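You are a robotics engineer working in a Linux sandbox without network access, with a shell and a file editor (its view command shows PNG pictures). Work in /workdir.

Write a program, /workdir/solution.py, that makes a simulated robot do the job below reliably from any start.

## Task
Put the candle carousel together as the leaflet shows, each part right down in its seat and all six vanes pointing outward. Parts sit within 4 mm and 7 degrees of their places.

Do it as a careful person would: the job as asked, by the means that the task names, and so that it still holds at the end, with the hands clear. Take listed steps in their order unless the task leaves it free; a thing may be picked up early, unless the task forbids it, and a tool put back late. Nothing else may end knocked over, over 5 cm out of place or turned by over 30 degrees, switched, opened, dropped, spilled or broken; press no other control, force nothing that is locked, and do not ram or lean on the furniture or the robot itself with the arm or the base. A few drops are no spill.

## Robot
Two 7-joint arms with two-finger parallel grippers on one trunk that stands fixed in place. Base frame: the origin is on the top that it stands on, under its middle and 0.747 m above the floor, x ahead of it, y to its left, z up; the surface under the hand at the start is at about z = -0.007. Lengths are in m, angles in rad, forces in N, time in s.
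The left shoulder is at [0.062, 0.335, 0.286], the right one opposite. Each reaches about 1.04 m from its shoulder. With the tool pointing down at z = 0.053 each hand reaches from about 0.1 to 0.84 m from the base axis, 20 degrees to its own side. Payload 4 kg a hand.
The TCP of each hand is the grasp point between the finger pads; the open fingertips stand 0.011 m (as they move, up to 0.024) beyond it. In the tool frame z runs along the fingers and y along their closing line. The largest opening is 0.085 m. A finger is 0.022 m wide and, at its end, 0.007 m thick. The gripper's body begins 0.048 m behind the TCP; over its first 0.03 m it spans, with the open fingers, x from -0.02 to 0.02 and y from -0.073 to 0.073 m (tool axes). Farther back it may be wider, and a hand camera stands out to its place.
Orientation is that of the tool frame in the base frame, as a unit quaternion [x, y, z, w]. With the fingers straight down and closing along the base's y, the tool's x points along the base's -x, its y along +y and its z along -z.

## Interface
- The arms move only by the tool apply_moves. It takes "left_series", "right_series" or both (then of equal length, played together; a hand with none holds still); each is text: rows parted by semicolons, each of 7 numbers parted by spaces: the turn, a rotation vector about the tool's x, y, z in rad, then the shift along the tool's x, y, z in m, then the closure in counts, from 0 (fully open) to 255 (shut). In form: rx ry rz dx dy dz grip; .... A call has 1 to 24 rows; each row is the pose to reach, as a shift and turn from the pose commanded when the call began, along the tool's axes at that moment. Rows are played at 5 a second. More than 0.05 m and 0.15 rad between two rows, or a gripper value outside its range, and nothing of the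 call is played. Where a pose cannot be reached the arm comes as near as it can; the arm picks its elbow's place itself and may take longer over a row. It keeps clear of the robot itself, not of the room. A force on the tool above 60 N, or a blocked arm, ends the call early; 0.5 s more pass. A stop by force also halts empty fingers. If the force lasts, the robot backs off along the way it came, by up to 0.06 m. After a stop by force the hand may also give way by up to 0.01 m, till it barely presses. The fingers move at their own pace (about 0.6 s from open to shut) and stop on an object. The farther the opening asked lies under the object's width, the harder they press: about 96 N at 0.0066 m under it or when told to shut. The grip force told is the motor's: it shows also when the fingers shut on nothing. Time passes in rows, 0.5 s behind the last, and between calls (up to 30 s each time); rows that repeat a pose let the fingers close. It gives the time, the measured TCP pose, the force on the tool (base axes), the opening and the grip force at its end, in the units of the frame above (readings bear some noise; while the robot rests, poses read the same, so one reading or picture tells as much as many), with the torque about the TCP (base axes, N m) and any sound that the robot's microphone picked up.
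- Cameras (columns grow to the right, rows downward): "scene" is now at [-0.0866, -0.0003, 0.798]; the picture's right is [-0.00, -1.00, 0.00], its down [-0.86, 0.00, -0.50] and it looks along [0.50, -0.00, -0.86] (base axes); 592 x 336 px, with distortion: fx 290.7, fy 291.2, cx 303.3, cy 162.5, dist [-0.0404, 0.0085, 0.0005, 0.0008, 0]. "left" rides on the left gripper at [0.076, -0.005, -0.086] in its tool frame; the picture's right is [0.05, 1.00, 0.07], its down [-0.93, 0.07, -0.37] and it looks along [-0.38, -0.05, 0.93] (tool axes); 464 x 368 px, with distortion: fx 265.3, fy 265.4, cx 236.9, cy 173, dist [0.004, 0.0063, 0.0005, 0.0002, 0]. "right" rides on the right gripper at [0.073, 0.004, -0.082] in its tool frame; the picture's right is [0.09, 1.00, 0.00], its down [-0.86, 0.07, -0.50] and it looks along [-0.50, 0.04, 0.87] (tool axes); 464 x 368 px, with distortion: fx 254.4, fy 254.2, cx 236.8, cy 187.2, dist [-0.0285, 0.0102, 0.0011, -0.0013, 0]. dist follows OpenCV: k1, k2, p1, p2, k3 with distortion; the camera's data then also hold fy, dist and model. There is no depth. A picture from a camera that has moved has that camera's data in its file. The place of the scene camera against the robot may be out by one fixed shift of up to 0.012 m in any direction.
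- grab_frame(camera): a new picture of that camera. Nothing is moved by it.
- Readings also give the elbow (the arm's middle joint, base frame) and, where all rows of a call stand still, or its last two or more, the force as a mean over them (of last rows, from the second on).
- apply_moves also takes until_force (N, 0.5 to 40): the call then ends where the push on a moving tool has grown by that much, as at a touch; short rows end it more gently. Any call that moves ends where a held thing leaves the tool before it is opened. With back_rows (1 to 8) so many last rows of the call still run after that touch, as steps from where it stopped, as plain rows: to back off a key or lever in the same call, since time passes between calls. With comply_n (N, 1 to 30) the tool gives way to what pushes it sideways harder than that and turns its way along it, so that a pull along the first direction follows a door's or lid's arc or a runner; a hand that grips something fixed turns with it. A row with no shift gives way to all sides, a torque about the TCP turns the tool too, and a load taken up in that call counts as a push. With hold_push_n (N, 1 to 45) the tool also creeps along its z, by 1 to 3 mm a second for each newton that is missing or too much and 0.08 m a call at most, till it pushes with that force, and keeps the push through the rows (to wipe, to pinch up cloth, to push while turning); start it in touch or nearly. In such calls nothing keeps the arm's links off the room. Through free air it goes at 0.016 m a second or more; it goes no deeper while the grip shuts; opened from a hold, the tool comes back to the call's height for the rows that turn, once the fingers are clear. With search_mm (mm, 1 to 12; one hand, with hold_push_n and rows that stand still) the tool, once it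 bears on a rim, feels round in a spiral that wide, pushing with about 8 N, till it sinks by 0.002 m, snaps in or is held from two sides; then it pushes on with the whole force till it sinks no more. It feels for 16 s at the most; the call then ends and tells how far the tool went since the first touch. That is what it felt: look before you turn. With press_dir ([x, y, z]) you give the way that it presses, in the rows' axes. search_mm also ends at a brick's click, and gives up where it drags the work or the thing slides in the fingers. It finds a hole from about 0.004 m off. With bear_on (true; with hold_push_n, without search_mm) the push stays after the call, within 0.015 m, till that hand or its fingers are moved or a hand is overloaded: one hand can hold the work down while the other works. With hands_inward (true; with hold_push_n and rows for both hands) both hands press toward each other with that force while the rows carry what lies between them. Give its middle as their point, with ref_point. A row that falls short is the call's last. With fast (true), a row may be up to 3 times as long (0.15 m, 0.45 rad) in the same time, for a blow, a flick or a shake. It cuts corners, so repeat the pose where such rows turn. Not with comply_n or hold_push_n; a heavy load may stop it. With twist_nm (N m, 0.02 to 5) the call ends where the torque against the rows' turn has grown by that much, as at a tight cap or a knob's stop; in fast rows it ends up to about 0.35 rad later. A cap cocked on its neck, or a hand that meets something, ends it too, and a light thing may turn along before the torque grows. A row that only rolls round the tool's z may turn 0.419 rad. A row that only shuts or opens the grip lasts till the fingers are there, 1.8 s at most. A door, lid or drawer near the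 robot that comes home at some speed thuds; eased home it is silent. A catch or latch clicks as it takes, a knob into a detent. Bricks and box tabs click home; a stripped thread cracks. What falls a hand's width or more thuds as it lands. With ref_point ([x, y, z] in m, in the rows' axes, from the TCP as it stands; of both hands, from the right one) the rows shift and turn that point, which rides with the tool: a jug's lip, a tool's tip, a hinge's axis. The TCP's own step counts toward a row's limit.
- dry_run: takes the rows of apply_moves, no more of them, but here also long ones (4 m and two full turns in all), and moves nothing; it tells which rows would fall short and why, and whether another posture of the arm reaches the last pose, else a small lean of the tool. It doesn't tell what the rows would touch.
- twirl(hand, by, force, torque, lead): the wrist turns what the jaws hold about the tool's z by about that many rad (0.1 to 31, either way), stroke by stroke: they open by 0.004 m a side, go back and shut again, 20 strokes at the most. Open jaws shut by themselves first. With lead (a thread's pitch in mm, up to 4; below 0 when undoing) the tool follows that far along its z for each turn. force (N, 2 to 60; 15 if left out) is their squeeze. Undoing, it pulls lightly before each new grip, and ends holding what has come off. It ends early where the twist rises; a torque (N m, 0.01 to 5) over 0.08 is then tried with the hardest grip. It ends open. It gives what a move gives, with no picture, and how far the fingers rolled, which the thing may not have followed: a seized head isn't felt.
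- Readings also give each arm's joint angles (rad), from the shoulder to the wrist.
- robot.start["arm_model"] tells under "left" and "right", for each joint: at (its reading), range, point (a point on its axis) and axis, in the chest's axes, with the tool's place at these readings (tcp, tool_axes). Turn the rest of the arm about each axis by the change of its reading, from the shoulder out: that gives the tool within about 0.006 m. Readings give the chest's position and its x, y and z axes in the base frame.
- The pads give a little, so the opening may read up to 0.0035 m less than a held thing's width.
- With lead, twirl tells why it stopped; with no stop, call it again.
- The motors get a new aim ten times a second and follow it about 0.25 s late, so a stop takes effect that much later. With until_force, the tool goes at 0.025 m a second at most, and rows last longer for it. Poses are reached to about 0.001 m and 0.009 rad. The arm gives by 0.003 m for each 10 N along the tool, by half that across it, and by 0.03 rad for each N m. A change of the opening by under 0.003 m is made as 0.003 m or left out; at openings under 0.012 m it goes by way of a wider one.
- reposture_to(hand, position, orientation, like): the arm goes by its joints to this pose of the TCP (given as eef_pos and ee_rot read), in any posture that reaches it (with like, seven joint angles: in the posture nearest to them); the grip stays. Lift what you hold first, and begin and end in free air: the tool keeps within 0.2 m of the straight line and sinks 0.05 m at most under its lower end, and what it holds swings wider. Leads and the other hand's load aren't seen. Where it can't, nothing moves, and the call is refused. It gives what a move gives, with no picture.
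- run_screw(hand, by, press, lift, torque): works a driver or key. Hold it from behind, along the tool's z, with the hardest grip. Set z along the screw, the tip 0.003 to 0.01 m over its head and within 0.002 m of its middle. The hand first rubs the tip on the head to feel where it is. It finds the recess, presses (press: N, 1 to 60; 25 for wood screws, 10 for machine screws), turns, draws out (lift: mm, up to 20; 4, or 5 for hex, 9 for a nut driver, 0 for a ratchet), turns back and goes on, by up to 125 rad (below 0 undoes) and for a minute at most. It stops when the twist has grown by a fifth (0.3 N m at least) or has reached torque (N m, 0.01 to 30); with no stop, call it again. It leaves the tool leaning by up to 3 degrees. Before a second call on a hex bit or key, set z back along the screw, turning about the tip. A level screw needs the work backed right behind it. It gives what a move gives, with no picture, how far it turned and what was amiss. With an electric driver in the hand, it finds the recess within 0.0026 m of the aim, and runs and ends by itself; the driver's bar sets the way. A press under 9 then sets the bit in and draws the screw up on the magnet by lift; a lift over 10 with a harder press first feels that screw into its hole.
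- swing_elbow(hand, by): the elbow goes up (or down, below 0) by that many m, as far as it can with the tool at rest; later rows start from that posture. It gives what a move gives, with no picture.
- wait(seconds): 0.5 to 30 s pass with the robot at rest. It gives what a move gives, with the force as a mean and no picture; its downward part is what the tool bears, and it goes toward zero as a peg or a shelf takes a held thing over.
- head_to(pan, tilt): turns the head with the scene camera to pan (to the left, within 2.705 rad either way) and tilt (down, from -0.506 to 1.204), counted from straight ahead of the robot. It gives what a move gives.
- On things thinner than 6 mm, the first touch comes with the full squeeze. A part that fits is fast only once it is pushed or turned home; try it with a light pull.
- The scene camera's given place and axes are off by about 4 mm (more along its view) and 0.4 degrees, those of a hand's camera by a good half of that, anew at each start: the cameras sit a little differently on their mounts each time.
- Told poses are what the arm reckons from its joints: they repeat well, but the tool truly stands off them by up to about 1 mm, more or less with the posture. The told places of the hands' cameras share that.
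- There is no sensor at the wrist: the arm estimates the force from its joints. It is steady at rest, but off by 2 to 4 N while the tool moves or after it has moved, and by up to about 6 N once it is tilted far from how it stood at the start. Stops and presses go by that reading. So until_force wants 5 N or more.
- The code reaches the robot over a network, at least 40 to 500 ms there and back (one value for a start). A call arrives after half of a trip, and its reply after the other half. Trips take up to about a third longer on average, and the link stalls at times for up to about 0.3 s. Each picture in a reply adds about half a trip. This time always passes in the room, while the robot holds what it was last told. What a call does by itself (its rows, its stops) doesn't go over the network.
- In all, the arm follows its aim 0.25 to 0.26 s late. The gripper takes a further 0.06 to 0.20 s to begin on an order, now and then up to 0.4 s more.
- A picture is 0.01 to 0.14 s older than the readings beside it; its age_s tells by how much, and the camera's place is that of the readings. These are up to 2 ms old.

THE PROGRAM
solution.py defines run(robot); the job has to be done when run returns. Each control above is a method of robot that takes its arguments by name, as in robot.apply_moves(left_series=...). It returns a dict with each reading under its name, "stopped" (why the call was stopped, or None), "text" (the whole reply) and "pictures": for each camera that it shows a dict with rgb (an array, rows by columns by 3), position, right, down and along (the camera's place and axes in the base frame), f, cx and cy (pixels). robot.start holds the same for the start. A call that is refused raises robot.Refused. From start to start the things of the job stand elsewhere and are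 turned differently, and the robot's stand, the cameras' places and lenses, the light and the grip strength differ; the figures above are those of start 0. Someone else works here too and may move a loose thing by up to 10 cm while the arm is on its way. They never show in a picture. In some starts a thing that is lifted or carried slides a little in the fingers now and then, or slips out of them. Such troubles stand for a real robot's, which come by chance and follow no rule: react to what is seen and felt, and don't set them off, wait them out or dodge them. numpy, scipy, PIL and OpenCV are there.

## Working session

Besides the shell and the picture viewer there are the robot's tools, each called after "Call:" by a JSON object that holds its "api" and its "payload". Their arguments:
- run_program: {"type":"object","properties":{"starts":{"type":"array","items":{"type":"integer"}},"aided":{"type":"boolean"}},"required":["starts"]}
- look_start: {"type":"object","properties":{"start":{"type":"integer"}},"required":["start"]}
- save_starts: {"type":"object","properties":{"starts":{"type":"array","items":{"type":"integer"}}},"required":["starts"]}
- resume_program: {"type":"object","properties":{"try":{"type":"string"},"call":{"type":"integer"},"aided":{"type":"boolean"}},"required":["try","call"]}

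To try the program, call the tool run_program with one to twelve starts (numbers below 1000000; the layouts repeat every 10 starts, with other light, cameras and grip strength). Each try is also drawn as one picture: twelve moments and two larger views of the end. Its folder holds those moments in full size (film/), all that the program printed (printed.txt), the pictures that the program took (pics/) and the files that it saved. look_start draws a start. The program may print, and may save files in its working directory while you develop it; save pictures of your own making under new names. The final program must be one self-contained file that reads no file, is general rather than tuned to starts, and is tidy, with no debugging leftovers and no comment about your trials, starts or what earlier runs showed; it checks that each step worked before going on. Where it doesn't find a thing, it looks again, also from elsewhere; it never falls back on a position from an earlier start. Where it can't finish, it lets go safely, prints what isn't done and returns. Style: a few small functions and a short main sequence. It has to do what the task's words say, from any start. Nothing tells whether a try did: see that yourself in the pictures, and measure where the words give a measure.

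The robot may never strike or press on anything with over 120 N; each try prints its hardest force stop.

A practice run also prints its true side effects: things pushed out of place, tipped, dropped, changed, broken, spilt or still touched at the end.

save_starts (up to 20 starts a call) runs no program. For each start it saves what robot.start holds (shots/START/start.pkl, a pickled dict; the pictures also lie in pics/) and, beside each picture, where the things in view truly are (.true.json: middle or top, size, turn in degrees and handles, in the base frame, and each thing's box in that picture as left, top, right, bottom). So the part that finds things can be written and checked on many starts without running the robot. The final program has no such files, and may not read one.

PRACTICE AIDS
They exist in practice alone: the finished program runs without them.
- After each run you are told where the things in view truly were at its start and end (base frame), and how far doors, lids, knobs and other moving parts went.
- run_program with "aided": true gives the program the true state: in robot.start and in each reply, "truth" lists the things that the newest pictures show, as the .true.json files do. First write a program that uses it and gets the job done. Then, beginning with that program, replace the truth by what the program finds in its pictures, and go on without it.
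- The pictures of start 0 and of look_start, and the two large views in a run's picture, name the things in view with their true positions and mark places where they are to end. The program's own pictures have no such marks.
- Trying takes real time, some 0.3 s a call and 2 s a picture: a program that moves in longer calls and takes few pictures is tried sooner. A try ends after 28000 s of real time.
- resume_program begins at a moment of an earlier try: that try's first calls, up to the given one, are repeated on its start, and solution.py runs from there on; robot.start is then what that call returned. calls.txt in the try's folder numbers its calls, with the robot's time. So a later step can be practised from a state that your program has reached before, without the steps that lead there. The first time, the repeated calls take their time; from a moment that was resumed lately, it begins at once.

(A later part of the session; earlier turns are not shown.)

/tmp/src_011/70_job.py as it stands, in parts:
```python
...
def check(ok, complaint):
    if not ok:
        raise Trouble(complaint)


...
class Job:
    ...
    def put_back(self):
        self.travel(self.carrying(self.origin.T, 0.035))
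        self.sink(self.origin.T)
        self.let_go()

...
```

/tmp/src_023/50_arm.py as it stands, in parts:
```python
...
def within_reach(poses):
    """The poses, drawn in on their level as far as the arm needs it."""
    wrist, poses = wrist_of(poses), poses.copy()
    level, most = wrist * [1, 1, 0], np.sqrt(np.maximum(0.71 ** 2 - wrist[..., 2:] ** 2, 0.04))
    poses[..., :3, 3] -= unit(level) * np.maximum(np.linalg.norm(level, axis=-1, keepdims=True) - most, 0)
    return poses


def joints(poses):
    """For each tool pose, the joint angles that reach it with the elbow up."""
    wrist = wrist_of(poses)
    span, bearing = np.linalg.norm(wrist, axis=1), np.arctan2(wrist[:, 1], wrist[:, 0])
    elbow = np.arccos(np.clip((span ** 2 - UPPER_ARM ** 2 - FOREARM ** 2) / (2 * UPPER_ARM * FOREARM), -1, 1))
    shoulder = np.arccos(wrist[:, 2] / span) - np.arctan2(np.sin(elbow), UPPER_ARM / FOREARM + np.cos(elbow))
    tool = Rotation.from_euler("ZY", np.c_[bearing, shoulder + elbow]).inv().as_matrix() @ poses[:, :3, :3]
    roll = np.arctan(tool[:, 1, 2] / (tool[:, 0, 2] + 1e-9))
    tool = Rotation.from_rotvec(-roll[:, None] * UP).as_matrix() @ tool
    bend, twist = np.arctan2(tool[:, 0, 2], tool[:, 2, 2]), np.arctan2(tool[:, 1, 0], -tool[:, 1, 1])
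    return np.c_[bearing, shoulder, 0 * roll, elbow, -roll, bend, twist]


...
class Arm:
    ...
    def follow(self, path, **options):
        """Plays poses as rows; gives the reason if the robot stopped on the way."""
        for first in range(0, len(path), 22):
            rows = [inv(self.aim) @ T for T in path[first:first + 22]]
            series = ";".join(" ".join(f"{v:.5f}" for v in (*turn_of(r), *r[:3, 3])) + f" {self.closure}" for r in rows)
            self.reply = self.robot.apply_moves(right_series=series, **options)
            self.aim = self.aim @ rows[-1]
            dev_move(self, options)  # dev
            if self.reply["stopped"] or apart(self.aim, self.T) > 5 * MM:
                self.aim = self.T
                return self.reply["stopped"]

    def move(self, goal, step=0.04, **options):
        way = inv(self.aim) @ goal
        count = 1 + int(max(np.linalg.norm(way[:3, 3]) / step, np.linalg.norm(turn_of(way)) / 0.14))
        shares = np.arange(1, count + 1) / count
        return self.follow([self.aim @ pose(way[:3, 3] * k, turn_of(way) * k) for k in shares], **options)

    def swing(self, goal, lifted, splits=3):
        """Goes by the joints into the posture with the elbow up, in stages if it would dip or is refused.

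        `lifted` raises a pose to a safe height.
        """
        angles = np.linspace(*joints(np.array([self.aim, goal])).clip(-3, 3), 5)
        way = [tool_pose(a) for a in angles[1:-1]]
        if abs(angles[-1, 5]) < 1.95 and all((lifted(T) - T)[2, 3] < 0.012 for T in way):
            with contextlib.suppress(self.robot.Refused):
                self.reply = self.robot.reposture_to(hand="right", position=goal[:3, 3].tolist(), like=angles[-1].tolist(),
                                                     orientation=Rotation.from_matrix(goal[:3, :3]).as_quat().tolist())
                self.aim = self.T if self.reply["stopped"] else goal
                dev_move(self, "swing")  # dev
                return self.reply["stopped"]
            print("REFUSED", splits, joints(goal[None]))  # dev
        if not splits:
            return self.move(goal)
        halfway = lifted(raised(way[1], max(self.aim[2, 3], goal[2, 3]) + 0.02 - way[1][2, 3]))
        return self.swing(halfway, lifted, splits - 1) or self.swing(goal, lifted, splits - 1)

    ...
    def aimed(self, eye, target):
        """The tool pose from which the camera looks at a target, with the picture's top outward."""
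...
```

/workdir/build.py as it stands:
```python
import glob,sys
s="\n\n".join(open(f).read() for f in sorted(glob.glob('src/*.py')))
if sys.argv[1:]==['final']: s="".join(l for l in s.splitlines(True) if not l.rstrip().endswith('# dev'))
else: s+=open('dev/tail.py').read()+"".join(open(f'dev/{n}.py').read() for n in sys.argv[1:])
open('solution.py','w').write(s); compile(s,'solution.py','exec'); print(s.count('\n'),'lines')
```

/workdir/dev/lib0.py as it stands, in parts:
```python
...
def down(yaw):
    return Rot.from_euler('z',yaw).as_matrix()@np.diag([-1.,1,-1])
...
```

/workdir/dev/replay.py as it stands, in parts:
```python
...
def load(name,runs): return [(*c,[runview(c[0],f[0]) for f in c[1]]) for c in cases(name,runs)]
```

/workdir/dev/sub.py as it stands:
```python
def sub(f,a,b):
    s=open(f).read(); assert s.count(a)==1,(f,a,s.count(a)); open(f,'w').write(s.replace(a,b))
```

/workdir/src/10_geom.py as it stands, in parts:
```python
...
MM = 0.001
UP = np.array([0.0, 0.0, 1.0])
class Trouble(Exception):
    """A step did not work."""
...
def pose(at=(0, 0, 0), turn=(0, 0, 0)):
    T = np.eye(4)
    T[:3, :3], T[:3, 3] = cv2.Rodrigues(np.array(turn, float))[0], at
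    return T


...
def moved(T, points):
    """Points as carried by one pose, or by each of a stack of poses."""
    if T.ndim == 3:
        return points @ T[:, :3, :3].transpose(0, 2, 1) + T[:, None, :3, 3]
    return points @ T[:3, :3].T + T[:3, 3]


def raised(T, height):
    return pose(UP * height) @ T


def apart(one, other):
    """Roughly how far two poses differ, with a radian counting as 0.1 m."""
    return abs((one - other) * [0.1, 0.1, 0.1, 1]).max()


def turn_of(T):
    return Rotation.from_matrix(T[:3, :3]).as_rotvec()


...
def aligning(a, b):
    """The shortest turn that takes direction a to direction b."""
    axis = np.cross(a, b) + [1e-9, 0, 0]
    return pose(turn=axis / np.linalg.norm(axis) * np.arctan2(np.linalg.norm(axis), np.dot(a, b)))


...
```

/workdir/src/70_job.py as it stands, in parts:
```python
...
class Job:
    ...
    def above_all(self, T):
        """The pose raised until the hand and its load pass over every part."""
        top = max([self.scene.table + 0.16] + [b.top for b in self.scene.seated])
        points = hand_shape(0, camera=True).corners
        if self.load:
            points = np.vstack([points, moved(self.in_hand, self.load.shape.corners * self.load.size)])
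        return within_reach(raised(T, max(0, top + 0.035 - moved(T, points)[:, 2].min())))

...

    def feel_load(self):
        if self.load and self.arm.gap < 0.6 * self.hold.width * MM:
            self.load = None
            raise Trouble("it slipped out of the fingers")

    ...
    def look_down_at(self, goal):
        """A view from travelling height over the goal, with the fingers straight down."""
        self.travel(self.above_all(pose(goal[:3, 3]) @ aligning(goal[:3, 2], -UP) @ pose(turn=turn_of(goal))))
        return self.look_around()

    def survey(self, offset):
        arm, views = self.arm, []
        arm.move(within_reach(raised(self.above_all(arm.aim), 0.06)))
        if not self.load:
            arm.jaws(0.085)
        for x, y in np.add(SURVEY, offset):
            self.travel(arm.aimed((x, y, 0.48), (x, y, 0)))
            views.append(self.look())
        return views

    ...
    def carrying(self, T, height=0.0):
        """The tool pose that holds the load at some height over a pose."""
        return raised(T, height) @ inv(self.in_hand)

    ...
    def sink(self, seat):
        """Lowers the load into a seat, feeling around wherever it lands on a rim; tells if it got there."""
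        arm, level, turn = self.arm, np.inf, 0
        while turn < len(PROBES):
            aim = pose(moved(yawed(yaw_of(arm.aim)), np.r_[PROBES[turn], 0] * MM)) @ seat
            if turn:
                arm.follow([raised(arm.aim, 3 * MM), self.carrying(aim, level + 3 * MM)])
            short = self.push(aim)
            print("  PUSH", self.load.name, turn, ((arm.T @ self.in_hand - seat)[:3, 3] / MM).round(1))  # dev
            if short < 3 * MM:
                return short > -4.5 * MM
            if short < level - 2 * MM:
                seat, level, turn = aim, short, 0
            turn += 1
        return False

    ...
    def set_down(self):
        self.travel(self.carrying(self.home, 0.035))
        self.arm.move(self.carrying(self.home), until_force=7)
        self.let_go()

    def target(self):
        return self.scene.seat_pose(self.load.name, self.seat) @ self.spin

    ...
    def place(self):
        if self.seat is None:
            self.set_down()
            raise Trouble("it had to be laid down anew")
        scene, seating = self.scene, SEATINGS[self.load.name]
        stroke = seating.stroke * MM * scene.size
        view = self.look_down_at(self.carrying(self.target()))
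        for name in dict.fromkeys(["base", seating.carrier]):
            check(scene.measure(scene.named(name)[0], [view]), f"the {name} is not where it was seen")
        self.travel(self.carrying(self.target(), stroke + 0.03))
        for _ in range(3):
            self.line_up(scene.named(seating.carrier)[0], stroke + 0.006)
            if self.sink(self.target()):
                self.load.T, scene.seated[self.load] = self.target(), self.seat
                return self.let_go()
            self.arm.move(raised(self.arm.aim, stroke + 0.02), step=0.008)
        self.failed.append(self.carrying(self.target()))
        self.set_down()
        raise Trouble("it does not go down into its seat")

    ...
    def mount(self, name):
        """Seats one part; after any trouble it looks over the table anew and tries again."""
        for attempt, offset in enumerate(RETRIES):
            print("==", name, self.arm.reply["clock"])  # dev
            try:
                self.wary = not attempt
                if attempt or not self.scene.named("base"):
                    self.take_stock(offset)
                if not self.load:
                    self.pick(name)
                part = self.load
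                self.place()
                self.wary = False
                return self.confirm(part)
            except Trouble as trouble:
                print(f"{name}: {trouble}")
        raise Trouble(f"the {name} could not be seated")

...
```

View /workdir/v/s.png

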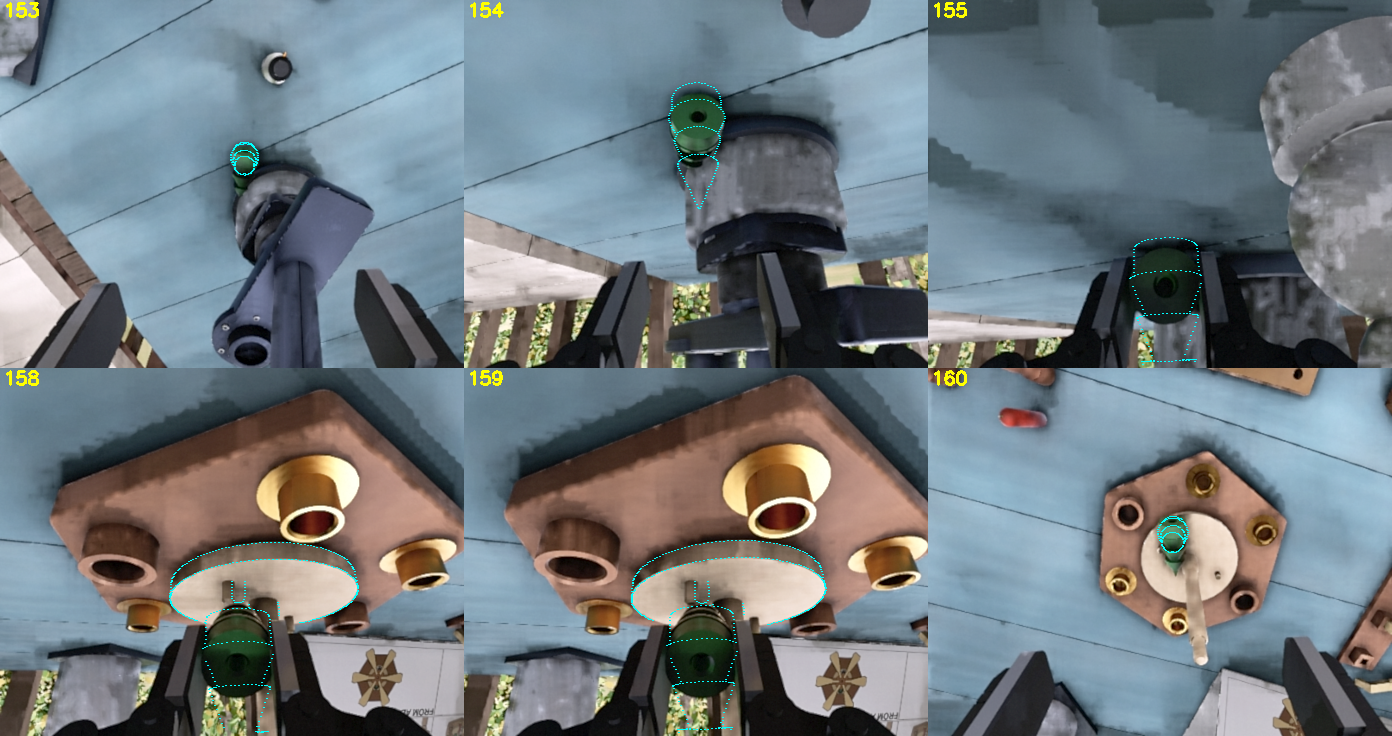

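```bash
cd /workdir && awk '/^== fir 17/{on=1} /^== fir 23/{on=0} on' runs/025_start130/printed.txt | grep -v '^found' | tail -16 | sed -E 's/ +/ /g' | cut -c1-230; echo; awk '/^== fir 45/{on=1} /^== fir 55/{on=0} on' runs/025_start130/printed.txt | grep -v '^found' | tail -14 | sed -E 's/ +/ /g' | cut -c1-230; cat dev/refus.py | head -30
```

```text
 mv t=189 [ 647. -182. 368.] e [ 0.3 -0.9 -0.2] [-0.1 0.1 0. ] F [2.9, 0.6, 2.5] gap 85.1 [ 0.2 0.4 0. 1.2 -0.1 1.1 0.1] swing 
 mv t=192 [ 449. -194. 368.] e [ 0.6 -0.3 0.2] [-0.1 -0. 0. ] F [3.3, -1.3, 0.3] gap 85.1 [ 0.2 -0.1 -0.1 1.8 -0.1 1. 0.2] swing 
 mv t=194 [399. 33. 368.] e [0.3 0.4 0.1] [ 0.1 0.2 -0.1] F [3.7, -0.8, 1.9] gap 85.1 [ 0.8 0.1 0. 1.6 -0.1 1. 0.1] swing 
 mv t=196 [230. 107. 368.] e [-0.4 0.5 -0. ] [-0. -0.1 -0.1] F [2.4, -1.8, 0.2] gap 85.1 [ 1.1 0.1 -0.1 1.7 -0.1 1. 0.1] swing 
 mv t=198 [ 202. -131. 368.] e [ 0.2 -0.5 0.3] [ 0.1 -0.1 0.2] F [4.8, -0.1, 1.6] gap 85.1 [ 0.8 -0.5 0. 2.1 -0.1 1.1 0.3] swing 
 p28 carrier base q 0.57 0.57 [0.9 0.9 0. ] [0. 0. 0.1]
 plan [15.8]
REFUSED 3 [[ 1.49 0.66 0. 1.2 -0. 1.28 -1.25]]
 mv t=227 [212. 54. 388.] e [ 0.8 0.4 -0.1] [-0.1 -0. -0. ] F [2.7, -0.5, 1.7] gap 85.1 [ 1.1 0.1 -0.1 1.5 -0. 1.3 -0.5] swing 
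REFUSED 2 [[ 1.49 0.66 0. 1.2 -0. 1.28 -1.25]]
 mv t=229 [173. 152. 408.] e [-0.1 0.8 -0. ] [-0.1 -0. -0.1] F [2.6, -2.0, 0.1] gap 85.1 [ 1.3 0.4 -0. 1.1 -0. 1.6 -0.9] swing 
REFUSED 1 [[ 1.49 0.66 0. 1.2 -0. 1.28 -1.25]]
 mv t=231 [143. 200. 428.] e [ 0.4 0.5 -0.1] [-0.2 0. 0.3] F [2.7, -0.3, -0.7] gap 85.1 [ 1.4 0.6 -0. 0.7 0. 1.8 -1.1] swing 
REFUSED 0 [[ 1.49 0.66 0. 1.2 -0. 1.28 -1.25]]
 mv t=233 [116. 219. 285.] e [12.7 -9. 66.3] [0.9 0.1 1.8] F [2.0, -0.9, 0.4] gap 85.1 [ 1.4 0.6 -0. 1.1 0. 1.4 -1.2] 
fir: the hand does not get there

 mv t=515 [399. 33. 369.] e [0.4 0.7 0.4] [-0.2 0.2 0.1] F [2.7, -0.3, 1.0] gap 85.1 [ 0.7 0.2 -0. 1.6 -0.1 1. 0.1] swing 
 mv t=517 [230. 106. 368.] e [-0.4 -0.7 0.1] [-0.2 -0.1 -0.1] F [3.8, -0.3, 0.2] gap 85.1 [ 1.1 0.1 -0.1 1.7 -0.1 1. 0.1] swing 
 mv t=519 [ 202. -131. 368.] e [-0. -1. -0.] [-0.1 -0.1 0. ] F [2.4, -0.4, 1.1] gap 85.1 [ 0.8 -0.5 -0. 2.1 -0.1 1.1 0.2] swing 
 plan [40]
 plan [16.6]
REFUSED 3 [[ 1.46 0.68 0. 1.16 -0. 1.3 -1.21]]
 mv t=552 [220. 54. 388.] e [ 0.2 -0.2 -0.6] [-0.1 -0.1 0.2] F [2.3, -0.9, 0.7] gap 85.1 [ 1.1 0.1 -0.1 1.5 -0. 1.3 -0.5] swing 
REFUSED 2 [[ 1.46 0.68 0. 1.16 -0. 1.3 -1.21]]
 mv t=554 [187. 154. 408.] e [-0.3 -0.3 -0.4] [ 0. -0.1 0.2] F [3.4, -2.1, 0.1] gap 85.1 [ 1.3 0.4 -0. 1.1 -0. 1.6 -0.9] swing 
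REFUSED 1 [[ 1.46 0.68 0. 1.16 -0. 1.3 -1.21]]
 mv t=556 [160. 203. 428.] e [-0.2 -0.6 -0.1] [ 0. -0.1 0.4] F [3.0, -1.5, 0.4] gap 85.1 [ 1.4 0.6 -0. 0.7 -0. 1.8 -1. ] swing 
REFUSED 0 [[ 1.46 0.68 0. 1.16 -0. 1.3 -1.21]]
 mv t=558 [134. 224. 280.] e [10.5 -9.7 62. ] [0.8 0.1 1.8] F [3.2, -2.2, -0.1] gap 85.1 [ 1.4 0.6 -0. 1.1 0. 1.4 -1.2] 
fir: the hand does not get there
import glob,re,sys
sys.path.insert(0,'.')
import numpy as np, solution as S
from scipy.spatial.transform import Rotation as R
def fk(q):
    r1=R.from_euler('ZY',q[:2]); e=S.SHOULDER+r1.apply([0,0,S.UPPER_ARM])
    r2=r1*R.from_euler('ZY',[-q[2],q[3]]); w=e+r2.apply([0,0,S.FOREARM])
    r3=r2*R.from_euler('ZY',[-q[4],q[5]]); return w+r3.apply([0,0,S.WRIST_TO_TCP])
def stats(a,b):
    P=np.array([fk(a+(b-a)*k) for k in np.linspace(0,1,21)])
    d=S.unit(P[-1]-P[0]); off=np.linalg.norm(np.cross(P-P[0],d),axis=1).max()
    return np.linalg.norm(P[-1]-P[0]),off,min(P[0,2],P[-1,2])-P[:,2].min(),abs(b-a).max(),P[0],P[-1]
acc=[]
for f in sorted(glob.glob('runs/*/printed.txt')):
    q=None
    for l in open(f):
        if l.startswith('REFUSED') and q is not None and '[[' in l:
            g=np.array(l.split('[[')[1].split(']]')[0].split(),float)
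            s=stats(q,g); print(f[5:18],q,g,np.round(s[:4],2),s[4],s[5])
        m=re.search(r'gap [\d.]+ \[([-\d. ]+)\]',l)
        if m and ' mv ' in l:
            n=np.array(m.group(1).split(),float)
            if 'swing' in l and q is not None and len(n)==7: acc.append(stats(q,n)[:4])
            q=n
acc=np.array(acc); print(len(acc)); print(np.percentile(acc,[50,90,99,99.9,100],axis=0))
```

View /workdir/runs/025_start137/film.png

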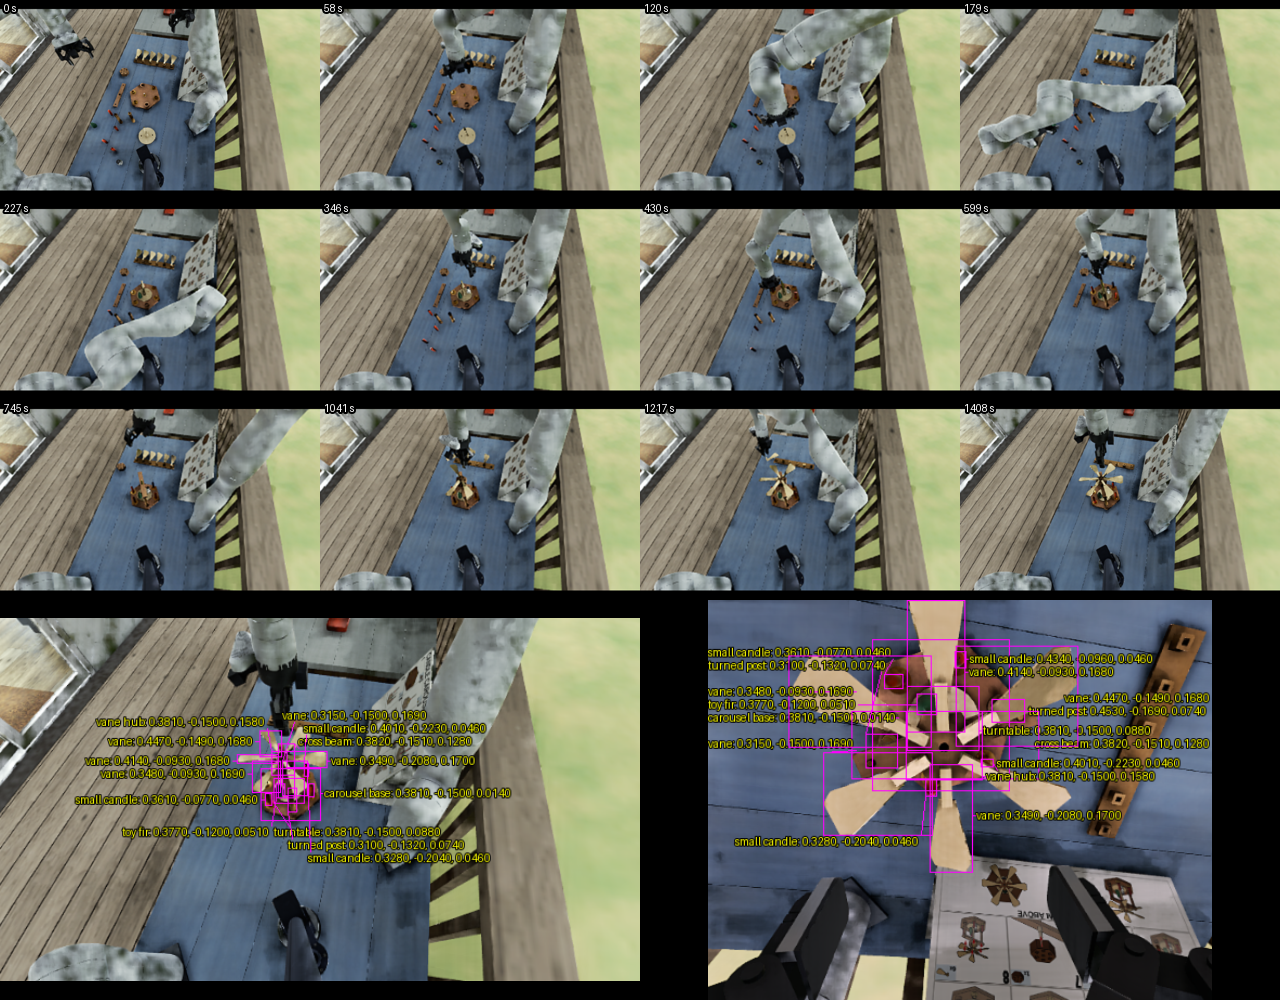

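```bash
cd /workdir && for r in 023_start114 025_start133 025_start137 025_start139; do echo $r; grep -B4 -E 'hand does not' runs/$r/printed.txt | sed -E 's/ +/ /g' | cut -c1-190; done; python - <<'E'
import pickle,glob
for f in sorted(glob.glob('runs/025_start137/p*.pkl'))[::-1]:
    t=[(t['centre'],t['tilt']) for t in pickle.load(open(f,'rb'))['truth'] if t['name']=='toy snowman']
    if t: print(f,t); break
E
```

```text
023_start114
 mv t=864 [ 588. -321. 310.] e [ 0.1 -0.5 0.1] [ 0.2 -0.3 0.1] F [-2.7, 0.7, -0.2] gap 25.2 [-0.1 0.8 -0. 0.7 -0.2 1.9 2.5] 
 mv t=865 [ 586. -321. 290.] e [-0.1 0.2 0.7] [-0.1 -0.1 0.1] F [-0.7, -0.5, -0.4] gap 25.2 [-0.1 0.9 -0. 0.7 -0.2 2. 2.5] 
 mv t=867 [ 580. -323. 311.] e [-0.9 -0.7 1. ] [ 0.1 -1.7 -0.4] F [-2.7, -0.3, 0.6] gap 25.2 [-0.3 0.9 -0.6 0.6 0.2 2. 2.3] 
 mv t=868 [ 581. -323. 311.] e [-1.9 1.2 61.6] [-2.7 -4.5 -0.9] F [-1.5, -0.4, 0.0] gap 25.2 [-0.3 0.9 -0.6 0.6 0.2 2.1 2.3] 
vane: the hand does not get there
025_start133
 mv t=918 [150. 33. 103.] e [0.7 0.5 0.6] [-0. -0. -0.] F [0.8, -0.9, 0.5] gap 41.5 [ 0.2 0.8 -0.6 2.4 -1.6 0.5 3.1] 

 p81 approach snowman q 0.54 0.15 [-0.2 0. 0.6] [-0. 0. 0.6]
 mv t=920 [150. 33. 103.] e [ 0.7 0.4 78. ] [-0.1 0. 0. ] F [0.6, -1.0, 0.3] gap 41.5 [ 0.2 0.8 -0.6 2.4 -1.6 0.5 3.1] {'until_force': 6} 
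snowman: the hand does not reach it
025_start137
 mv t=1076 [ 567. -401. 70.] e [ 2.9 -3.1 -5. ] [-0.7 -0.8 0. ] F [-1.0, 1.8, -0.9] gap 25.7 [-0.3 1.1 -0.2 0.9 -0.1 1.6 2.7] 

 p158 approach vane q 0.58 0.44 [-0.4 0. 0.6] [-0.1 0. 0.2]
 mv t=1078 [ 568. -400. 41.] e [ 3.9 -3.1 -4.9] [-0.6 -0.8 -0.2] F [-0.9, 1.5, 0.6] gap 25.7 [-0.3 1.1 -0.2 1. -0.1 1.5 2.7] {'until_force': 6} 
vane: the hand does not reach it
025_start139
 mv t=1143 [ 626. -226. 292.] e [ 0.4 -0. 0.6] [-0.1 -0.2 -0.1] F [0.5, 0.2, 0.4] gap 25.2 [ 0.5 1. 0.1 0.5 0.4 2. -1.3] 
 mv t=1145 [ 615. -231. 311.] e [ 0.2 -0.9 0.2] [ 0. -0.2 -0. ] F [1.4, 1.4, 3.2] gap 25.2 [ 0.5 1. 0.2 0.5 0.5 2. -1.3] 
 mv t=1147 [ 631. -220. 252.] e [ 0.2 -0.3 0.6] [-0.1 0. -0.1] F [0.6, 0.0, 0.6] gap 25.2 [ 0.5 1.1 0.2 0.5 0.5 2. -1.4] 
 mv t=1150 [ 672. -196. 119.] e [-17.8 -9.7 52.7] [-0.1 -0.2 0. ] F [0.5, 0.0, 1.5] gap 25.2 [ 0.5 1.5 0.3 0. 0.5 2. -1.3] 
vane: the hand does not get there
runs/025_start137/p214.pkl [([0.385, -0.181, 0.049], 0)]
```

```bash
cd /workdir && grep -B12 -E 'hand does not' runs/025_start137/printed.txt | sed -E 's/ +/ /g' | cut -c1-170 | head -9; cat > solution.py <<'E'
import numpy as np
def run(robot):
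    def mv(d,n=4):
        r=robot.apply_moves(right_series=";".join("0 0 0 %.5f %.5f %.5f 0"%tuple(np.array(d)*j/n) for j in range(1,n+1)))
        print(d,r["right_eef_pos"],r["stopped"],[l for l in r["text"].split("\n") if not l.startswith(("left_", "right_", "chest", "head", "clock"))]); return r
    r=mv((0,0,-.1)); print(list(r))
    for k in range(4): mv((0,0,-.06))
    mv((0,0,-.1)); mv((0,0,.01));mv((0,0,.01)); mv((0,0,-.023)); mv((0,0,.023)); mv((0,0,-.029)); mv((0,0,.029))
    print(robot.dry_run(right_series="0 0 0 0 0 -0.1 0"))
    print(robot.dry_run(right_series="0 0 0 0 0 0.1 0"))
E
```

```text
 plan [40. 2.9]
 mv t=1065 [ 566. -398. 244.] e [0.7 0. 0.4] [ 0.1 0.1 -0.1] F [-0.9, 2.2, 0.0] gap 85.3 [-0.1 0.5 -0. 1.4 0. 1.3 2.5] swing 

 p157 approach vane q 0.55 0.68 [-1.3 0.8 0.1] [-0. 0. -0.2]
 mv t=1068 [ 570. -395. 266.] e [ 0.1 -0.3 0.2] [ 0.1 -0.2 0. ] F [-0.4, 1.0, 0.6] gap 85.3 [-0.2 0.7 -0. 1. -0.1 1.7 2.6] swing 
 mv t=1070 [ 568. -394. 286.] e [-0.2 0.7 -0.1] [-0. -0.1 -0.1] F [-1.2, 1.4, -1.3] gap 85.3 [-0.3 0.8 -0.1 0.8 -0.2 1.9 2.6] swing 
 mv t=1071 [ 567. -396. 302.] e [ 0.2 0.6 -4.6] [-0.7 -0.7 -0.1] F [-0.1, 1.6, -0.1] gap 25.7 [-0.3 0.9 -0.2 0.6 -0.1 2.1 2.5] 
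 mv t=1072 [ 566. -398. 242.] e [ 1.7 -0.1 -4.1] [-0.8 -0.7 0.2] F [-0.5, 2.2, 1.1] gap 25.7 [-0.3 0.9 -0.2 0.7 -0.1 2. 2.6] 
 mv t=1076 [ 567. -401. 70.] e [ 2.9 -3.1 -5. ] [-0.7 -0.8 0. ] F [-1.0, 1.8, -0.9] gap 25.7 [-0.3 1.1 -0.2 0.9 -0.1 1.6 2.7] 
```

Call:
{"api": "run_program", "payload": {"starts": [130], "aided": true}}

```text
start 130: the program ran to its end; ended at 18 s after 14 calls; force stops 0; side effects: none; picture: runs/026_start130/film.png
truly, at the start (base frame, m): carousel base middle [0.391, -0.154, 0.013], turned 137.0 degrees; turntable middle [0.209, -0.06, 0.066], turned 142.0 degrees; toy fir middle [0.165, 0.245, 0.021], turned 160.0 degrees; toy snowman middle [0.337, 0.068, 0.02], turned -177.0 degrees; turned post middle [0.417, 0.069, 0.055], turned 99.0 degrees; turned post middle [0.374, 0.015, 0.055], turned 115.0 degrees; cross beam middle [0.555, -0.102, -0.002], turned 142.0 degrees; small candle middle [0.259, 0.102, 0.025], turned 96.0 degrees; small candle middle [0.361, 0.183, 0.025], turned 116.0 degrees; small candle middle [0.375, 0.125, 0.025], turned 95.0 degrees; small candle middle [0.316, 0.167, 0.025], turned 140.0 degrees; vane hub middle [0.484, -0.326, 0.005], turned -156.0 degrees; vane middle [0.698, -0.294, 0.013], turned -46.0 degrees; vane middle [0.661, -0.33, 0.013], turned -46.0 degrees; vane middle [0.623, -0.366, 0.013], turned -46.0 degrees; vane middle [0.586, -0.401, 0.013], turned -46.0 degrees
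truly, at the end (base frame, m): carousel base middle [0.391, -0.154, 0.013], turned 137.0 degrees; turntable middle [0.209, -0.06, 0.066], turned 142.0 degrees; toy fir middle [0.165, 0.245, 0.021], turned 160.0 degrees; toy snowman middle [0.337, 0.068, 0.02], turned -177.0 degrees; turned post middle [0.417, 0.069, 0.055], turned 99.0 degrees; turned post middle [0.374, 0.015, 0.055], turned 115.0 degrees; cross beam middle [0.555, -0.102, -0.002], turned 142.0 degrees; small candle middle [0.259, 0.102, 0.025], turned 96.0 degrees; small candle middle [0.361, 0.183, 0.025], turned 116.0 degrees; small candle middle [0.375, 0.125, 0.025], turned 95.0 degrees; small candle middle [0.316, 0.167, 0.025], turned 140.0 degrees; vane hub middle [0.484, -0.326, 0.005], turned -156.0 degrees; vane middle [0.698, -0.294, 0.013], turned -46.0 degrees; vane middle [0.661, -0.33, 0.013], turned -46.0 degrees; vane middle [0.623, -0.366, 0.013], turned -46.0 degrees; vane middle [0.586, -0.401, 0.013], turned -46.0 degrees
.013], 'size': [0.101, 0.04, 0.03], 'yaw': -46.0, 'tilt': 3, 'foot_top_z': [-0.004, 0.031]}], 'pictures': {}}
{'stopped': None, 'text': 'every row is in reach', 'every row is in reach': '', 'truth': [{'name': 'carousel base', 'centre': [0.391, -0.154, 0.013], 'size': [0.197, 0.173, 0.04], 'yaw': 137.0, 'tilt': 0, 'foot_top_z': [-0.007, 0.032]}, {'name': 'turntable', 'centre': [0.209, -0.06, 0.066], 'size': [0.092, 0.092, 0.146], 'yaw': 142.0, 'tilt': 0, 'foot_top_z': [-0.007, 0.139]}, {'name': 'toy fir', 'centre': [0.165, 0.245, 0.021], 'size': [0.026, 0.026, 0.057], 'yaw': 160.0, 'tilt': 0, 'foot_top_z': [-0.007, 0.05]}, {'name': 'toy snowman', 'centre': [0.337, 0.068, 0.02], 'size': [0.024, 0.024, 0.054], 'yaw': -177.0, 'tilt': 0, 'foot_top_z': [-0.007, 0.047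]}, {'name': 'turned post', 'centre': [0.417, 0.069, 0.055], 'size': [0.018, 0.018, 0.124], 'yaw': 99.0, 'tilt': 0, 'foot_top_z': [-0.007, 0.116]}, {'name': 'turned post', 'centre': [0.374, 0.015, 0.055], 'size': [0.018, 0.018, 0.124], 'yaw': 115.0, 'tilt': 0, 'foot_top_z': [-0.007, 0.116]}, {'name': 'cross beam', 'centre': [0.555, -0.102, -0.002], 'size': [0.174, 0.024, 0.011], 'yaw': 142.0, 'tilt': 0, 'foot_top_z': [-0.007, 0.004]}, {'name': 'small candle', 'centre': [0.259, 0.102, 0.025], 'size': [0.013, 0.013, 0.065], 'yaw': 96.0, 'tilt': 0, 'foot_top_z': [-0.007, 0.057]}, {'name': 'small candle', 'centre': [0.361, 0.183, 0.025], 'size': [0.013, 0.013, 0.065], 'yaw': 116.0, 'tilt': 0, 'foot_top_z': [-0.007, 0.057]}, {'name': 'small candle', 'centre': [0.375, 0.125, 0.025], 'size': [0.013, 0.013, 0.065], 'yaw': 95.0, 'tilt': 0, 'foot_top_z': [-0.007, 0.057]}, {'name': 'small candle', 'centre': [0.316, 0.167, 0.025], 'size': [0.013, 0.013, 0.065], 'yaw': 140.0, 'tilt': 0, 'foot_top_z': [-0.007, 0.057]}, {'name': 'vane hub', 'centre': [0.484, -0.326, 0.005], 'size': [0.054, 0.062, 0.024], 'yaw': -156.0, 'tilt': 0, 'foot_top_z': [-0.007, 0.017]}, {'name': 'vane', 'centre': [0.698, -0.294, 0.013], 'size': [0.101, 0.04, 0.03], 'yaw': -46.0, 'tilt': 3, 'foot_top_z': [-0.004, 0.031]}, {'name': 'vane', 'centre': [0.661, -0.33, 0.013], 'size': [0.101, 0.04, 0.03], 'yaw': -46.0, 'tilt': 3, 'foot_top_z': [-0.004, 0.031]}, {'name': 'vane', 'centre': [0.623, -0.366, 0.013], 'size': [0.101, 0.04, 0.03], 'yaw': -46.0, 'tilt': 3, 'foot_top_z': [-0.004, 0.031]}, {'name': 'vane', 'centre': [0.586, -0.401, 0.013], 'size': [0.101, 0.04, 0.03], 'yaw': -46.0, 'tilt': 3, 'foot_top_z': [-0.004, 0.031]}], 'pictures': {}}
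```

```bash
cd /workdir && cut -c1-600 runs/026_start130/printed.txt
```

```text
(0, 0, -0.1) [0.4503, -0.3037, 0.4114] None ["right joints allow a turn about the tool's z of: [6.109, -0.873]"]
['stopped', 'text', 'clock', 'left_eef_pos', 'left_ee_rot', 'left_contact_force', 'left_ft_torque', 'left_finger_gap', 'left_grip_force', 'left_joint angles', 'left_elbow', 'right_eef_pos', 'right_ee_rot', 'right_contact_force', 'right_ft_torque', 'right_finger_gap', 'right_grip_force', 'right_joint angles', 'right_elbow', "right joints allow a turn about the tool's z of", 'chest position', 'chest axes', 'head pan, tilt', 'truth', 'pictures']
(0, 0, -0.06) [0.4501, -0.303, 0.4716] None ["right joints allow a turn about the tool's z of: [6.109, -0.524]"]
(0, 0, -0.06) [0.4495, -0.3038, 0.5301] None ["right joints allow a turn about the tool's z of: [0.0, 0.0]"]
(0, 0, -0.06) [0.4496, -0.3039, 0.5297] None ['right hand out of reach, approached as far as the arm can: row 1 (row 1: joint 6, 7 at its end (1 is at the shoulder); short by 0.016 m and 0.0 rad)', "right joints allow a turn about the tool's z of: [6.109, 0.0]"]
(0, 0, -0.06) [0.4493, -0.3038, 0.5309] None ['right hand out of reach, approached as far as the arm can: row 1 (row 1: joint 6, 7 at its end (1 is at the shoulder); short by 0.013 m and 0.0 rad)', "right joints allow a turn about the tool's z of: [6.109, 0.0]"]
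(0, 0, -0.1) [0.4487, -0.3038, 0.5331] None ['right hand out of reach, approached as far as the arm can: row 1 (row 1: joint 6, 7 at its end (1 is at the shoulder); short by 0.023 m and 0.0 rad)', "right joints allow a turn about the tool's z of: [6.109, 0.0]"]
(0, 0, 0.01) [0.4491, -0.3035, 0.523] None ["right joints allow a turn about the tool's z of: [6.283, 0.0]"]
(0, 0, 0.01) [0.4489, -0.3034, 0.5134] None ["right joints allow a turn about the tool's z of: [6.283, 0.0]"]
(0, 0, -0.023) [0.4486, -0.3037, 0.535] None ["right joints allow a turn about the tool's z of: [6.109, 0.0]"]
(0, 0, 0.023) [0.4493, -0.3037, 0.5138] None ["right joints allow a turn about the tool's z of: [6.283, 0.0]"]
(0, 0, -0.029) [0.4483, -0.3036, 0.5346] None ['right hand out of reach, approached as far as the arm can: row 4 (row 4: joint 6, 7 at its end (1 is at the shoulder); short by 0.007 m and 0.0 rad)', "right joints allow a turn about the tool's z of: [6.109, 0.0]"]
(0, 0, 0.029) [0.4488, -0.3037, 0.5059] None ["right joints allow a turn about the tool's z of: [6.283, 0.0]"]
{'stopped': None, 'text': 'right hand would fall short: row 1 (row 1: joint 6, 7 at its end (1 is at the shoulder); short by 0.069 m and 0.0 rad; no clear posture reaches the last pose from here; it does with the tool turned by [0.367, -0.367, 0.0] rad about the base axes)', 'right hand would fall short': 'row 1 (row 1: joint 6, 7 at its end (1 is at the shoulder); short by 0.069 m and 0.0 rad; no clear posture reaches the last pose from here; it does with the tool turned by [0.367, -0.367, 0.0] rad about the base axes)', 'truth': [{'name': 'carousel base', 'centre': [0.391, -0.154, 0.013], 's
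{'stopped': None, 'text': 'every row is in reach', 'every row is in reach': '', 'truth': [{'name': 'carousel base', 'centre': [0.391, -0.154, 0.013], 'size': [0.197, 0.173, 0.04], 'yaw': 137.0, 'tilt': 0, 'foot_top_z': [-0.007, 0.032]}, {'name': 'turntable', 'centre': [0.209, -0.06, 0.066], 'size': [0.092, 0.092, 0.146], 'yaw': 142.0, 'tilt': 0, 'foot_top_z': [-0.007, 0.139]}, {'name': 'toy fir', 'centre': [0.165, 0.245, 0.021], 'size': [0.026, 0.026, 0.057], 'yaw': 160.0, 'tilt': 0, 'foot_top_z': [-0.007, 0.05]}, {'name': 'toy snowman', 'centre': [0.337, 0.068, 0.02], 'size': [0.024, 0.024, 0
```

```bash
cd /workdir && cat > /tmp/e.py <<'E'
exec(open('dev/sub.py').read())
f='src/50_arm.py'
sub(f,'''if self.reply["stopped"] or apart(self.aim, self.T) > 5 * MM:''','''if self.reply["stopped"] or "out of reach" in self.reply["text"] or apart(self.aim, self.T) > 5 * MM:''')
sub(f,'''if abs(angles[-1, 5]) < 1.95 and all(''','''if all(''')
sub(f,'''def joints(poses):''','''def straightened(T, share):
    """The tool pose with its fingers turned by a share of the way to pointing straight down."""
    return pose(T[:3, 3], share * turn_of(aligning(T[:3, 2], -UP))) @ pose(turn=turn_of(T))


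def joints(poses):''')
f='src/70_job.py'
sub(f,'''        """The pose raised until the hand and its load pass over every part."""''','''        """The pose raised until the hand and its load pass over every part, and straightened as the wrist needs."""''')
s=open(f).read(); i=s.index('        return within_reach(raised(T, max(0, top + 0.035'); j=s.index('    def feel_load(')
open(f,'w').write(s[:i]+'''        for leaned in (straightened(T, share) for share in np.linspace(0, 1, 11)):
            over = within_reach(raised(leaned, max(0, top + 0.035 - moved(leaned, points)[:, 2].min())))
            if joints(over[None])[0, 5] < 1.88:
                break
        return over

    def watch(self, stopped):
        self.feel_load()
        check(not stopped, "the hand met something on its way")

    def cross_to(self, goal):
        """Goes up and across until the hand is over a pose, or as near to that as it can."""
        arm = self.arm
        for go, T in ((arm.move, arm.aim), (functools.partial(arm.swing, lifted=self.above_all), goal)):
            if apart(self.above_all(T), arm.aim) > 0.01:
                self.watch(go(self.above_all(T)))

    def travel(self, goal):
        """Goes up, across and down to a pose."""
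        self.cross_to(goal)
        check(apart(self.above_all(goal), self.arm.T) < 0.02, "the hand does not get over its goal")
        self.watch(self.arm.move(goal, step=0.012))
        check(apart(goal, self.arm.T) < 0.02, "the hand does not get down to its goal")

'''+s[j:])
sub(f,'''        self.travel(self.above_all(pose(goal[:3, 3]) @ aligning(goal[:3, 2], -UP) @ pose(turn=turn_of(goal))))''','''        self.cross_to(straightened(goal, 1))''')
sub(f,'''            self.travel(arm.aimed(''','''            self.cross_to(arm.aimed(''')
sub(f,'''            turn += 1
        return False''','''            turn += 1
        return level < 5 * MM''')
sub(f,'''        self.failed.append(self.carrying(self.target()))
        self.set_down()
        raise Trouble("it does not go down into its seat")''','''        self.put_back()
        raise Trouble("it does not go down into its seat")''')
sub(f,'''    def target(self):''','''    def put_back(self):
        """Sets the load down, so that another grasp is tried next."""
        if self.seat is not None:
            self.failed.append(self.carrying(self.target()))
        self.set_down()

    def target(self):''')
sub(f,'''                self.wary = not attempt
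''','''                self.wary = not attempt
                if self.load and attempt % 3 == 2:
                    self.put_back()
''')
E
python /tmp/e.py; python build.py
```

```text
1365 lines
```

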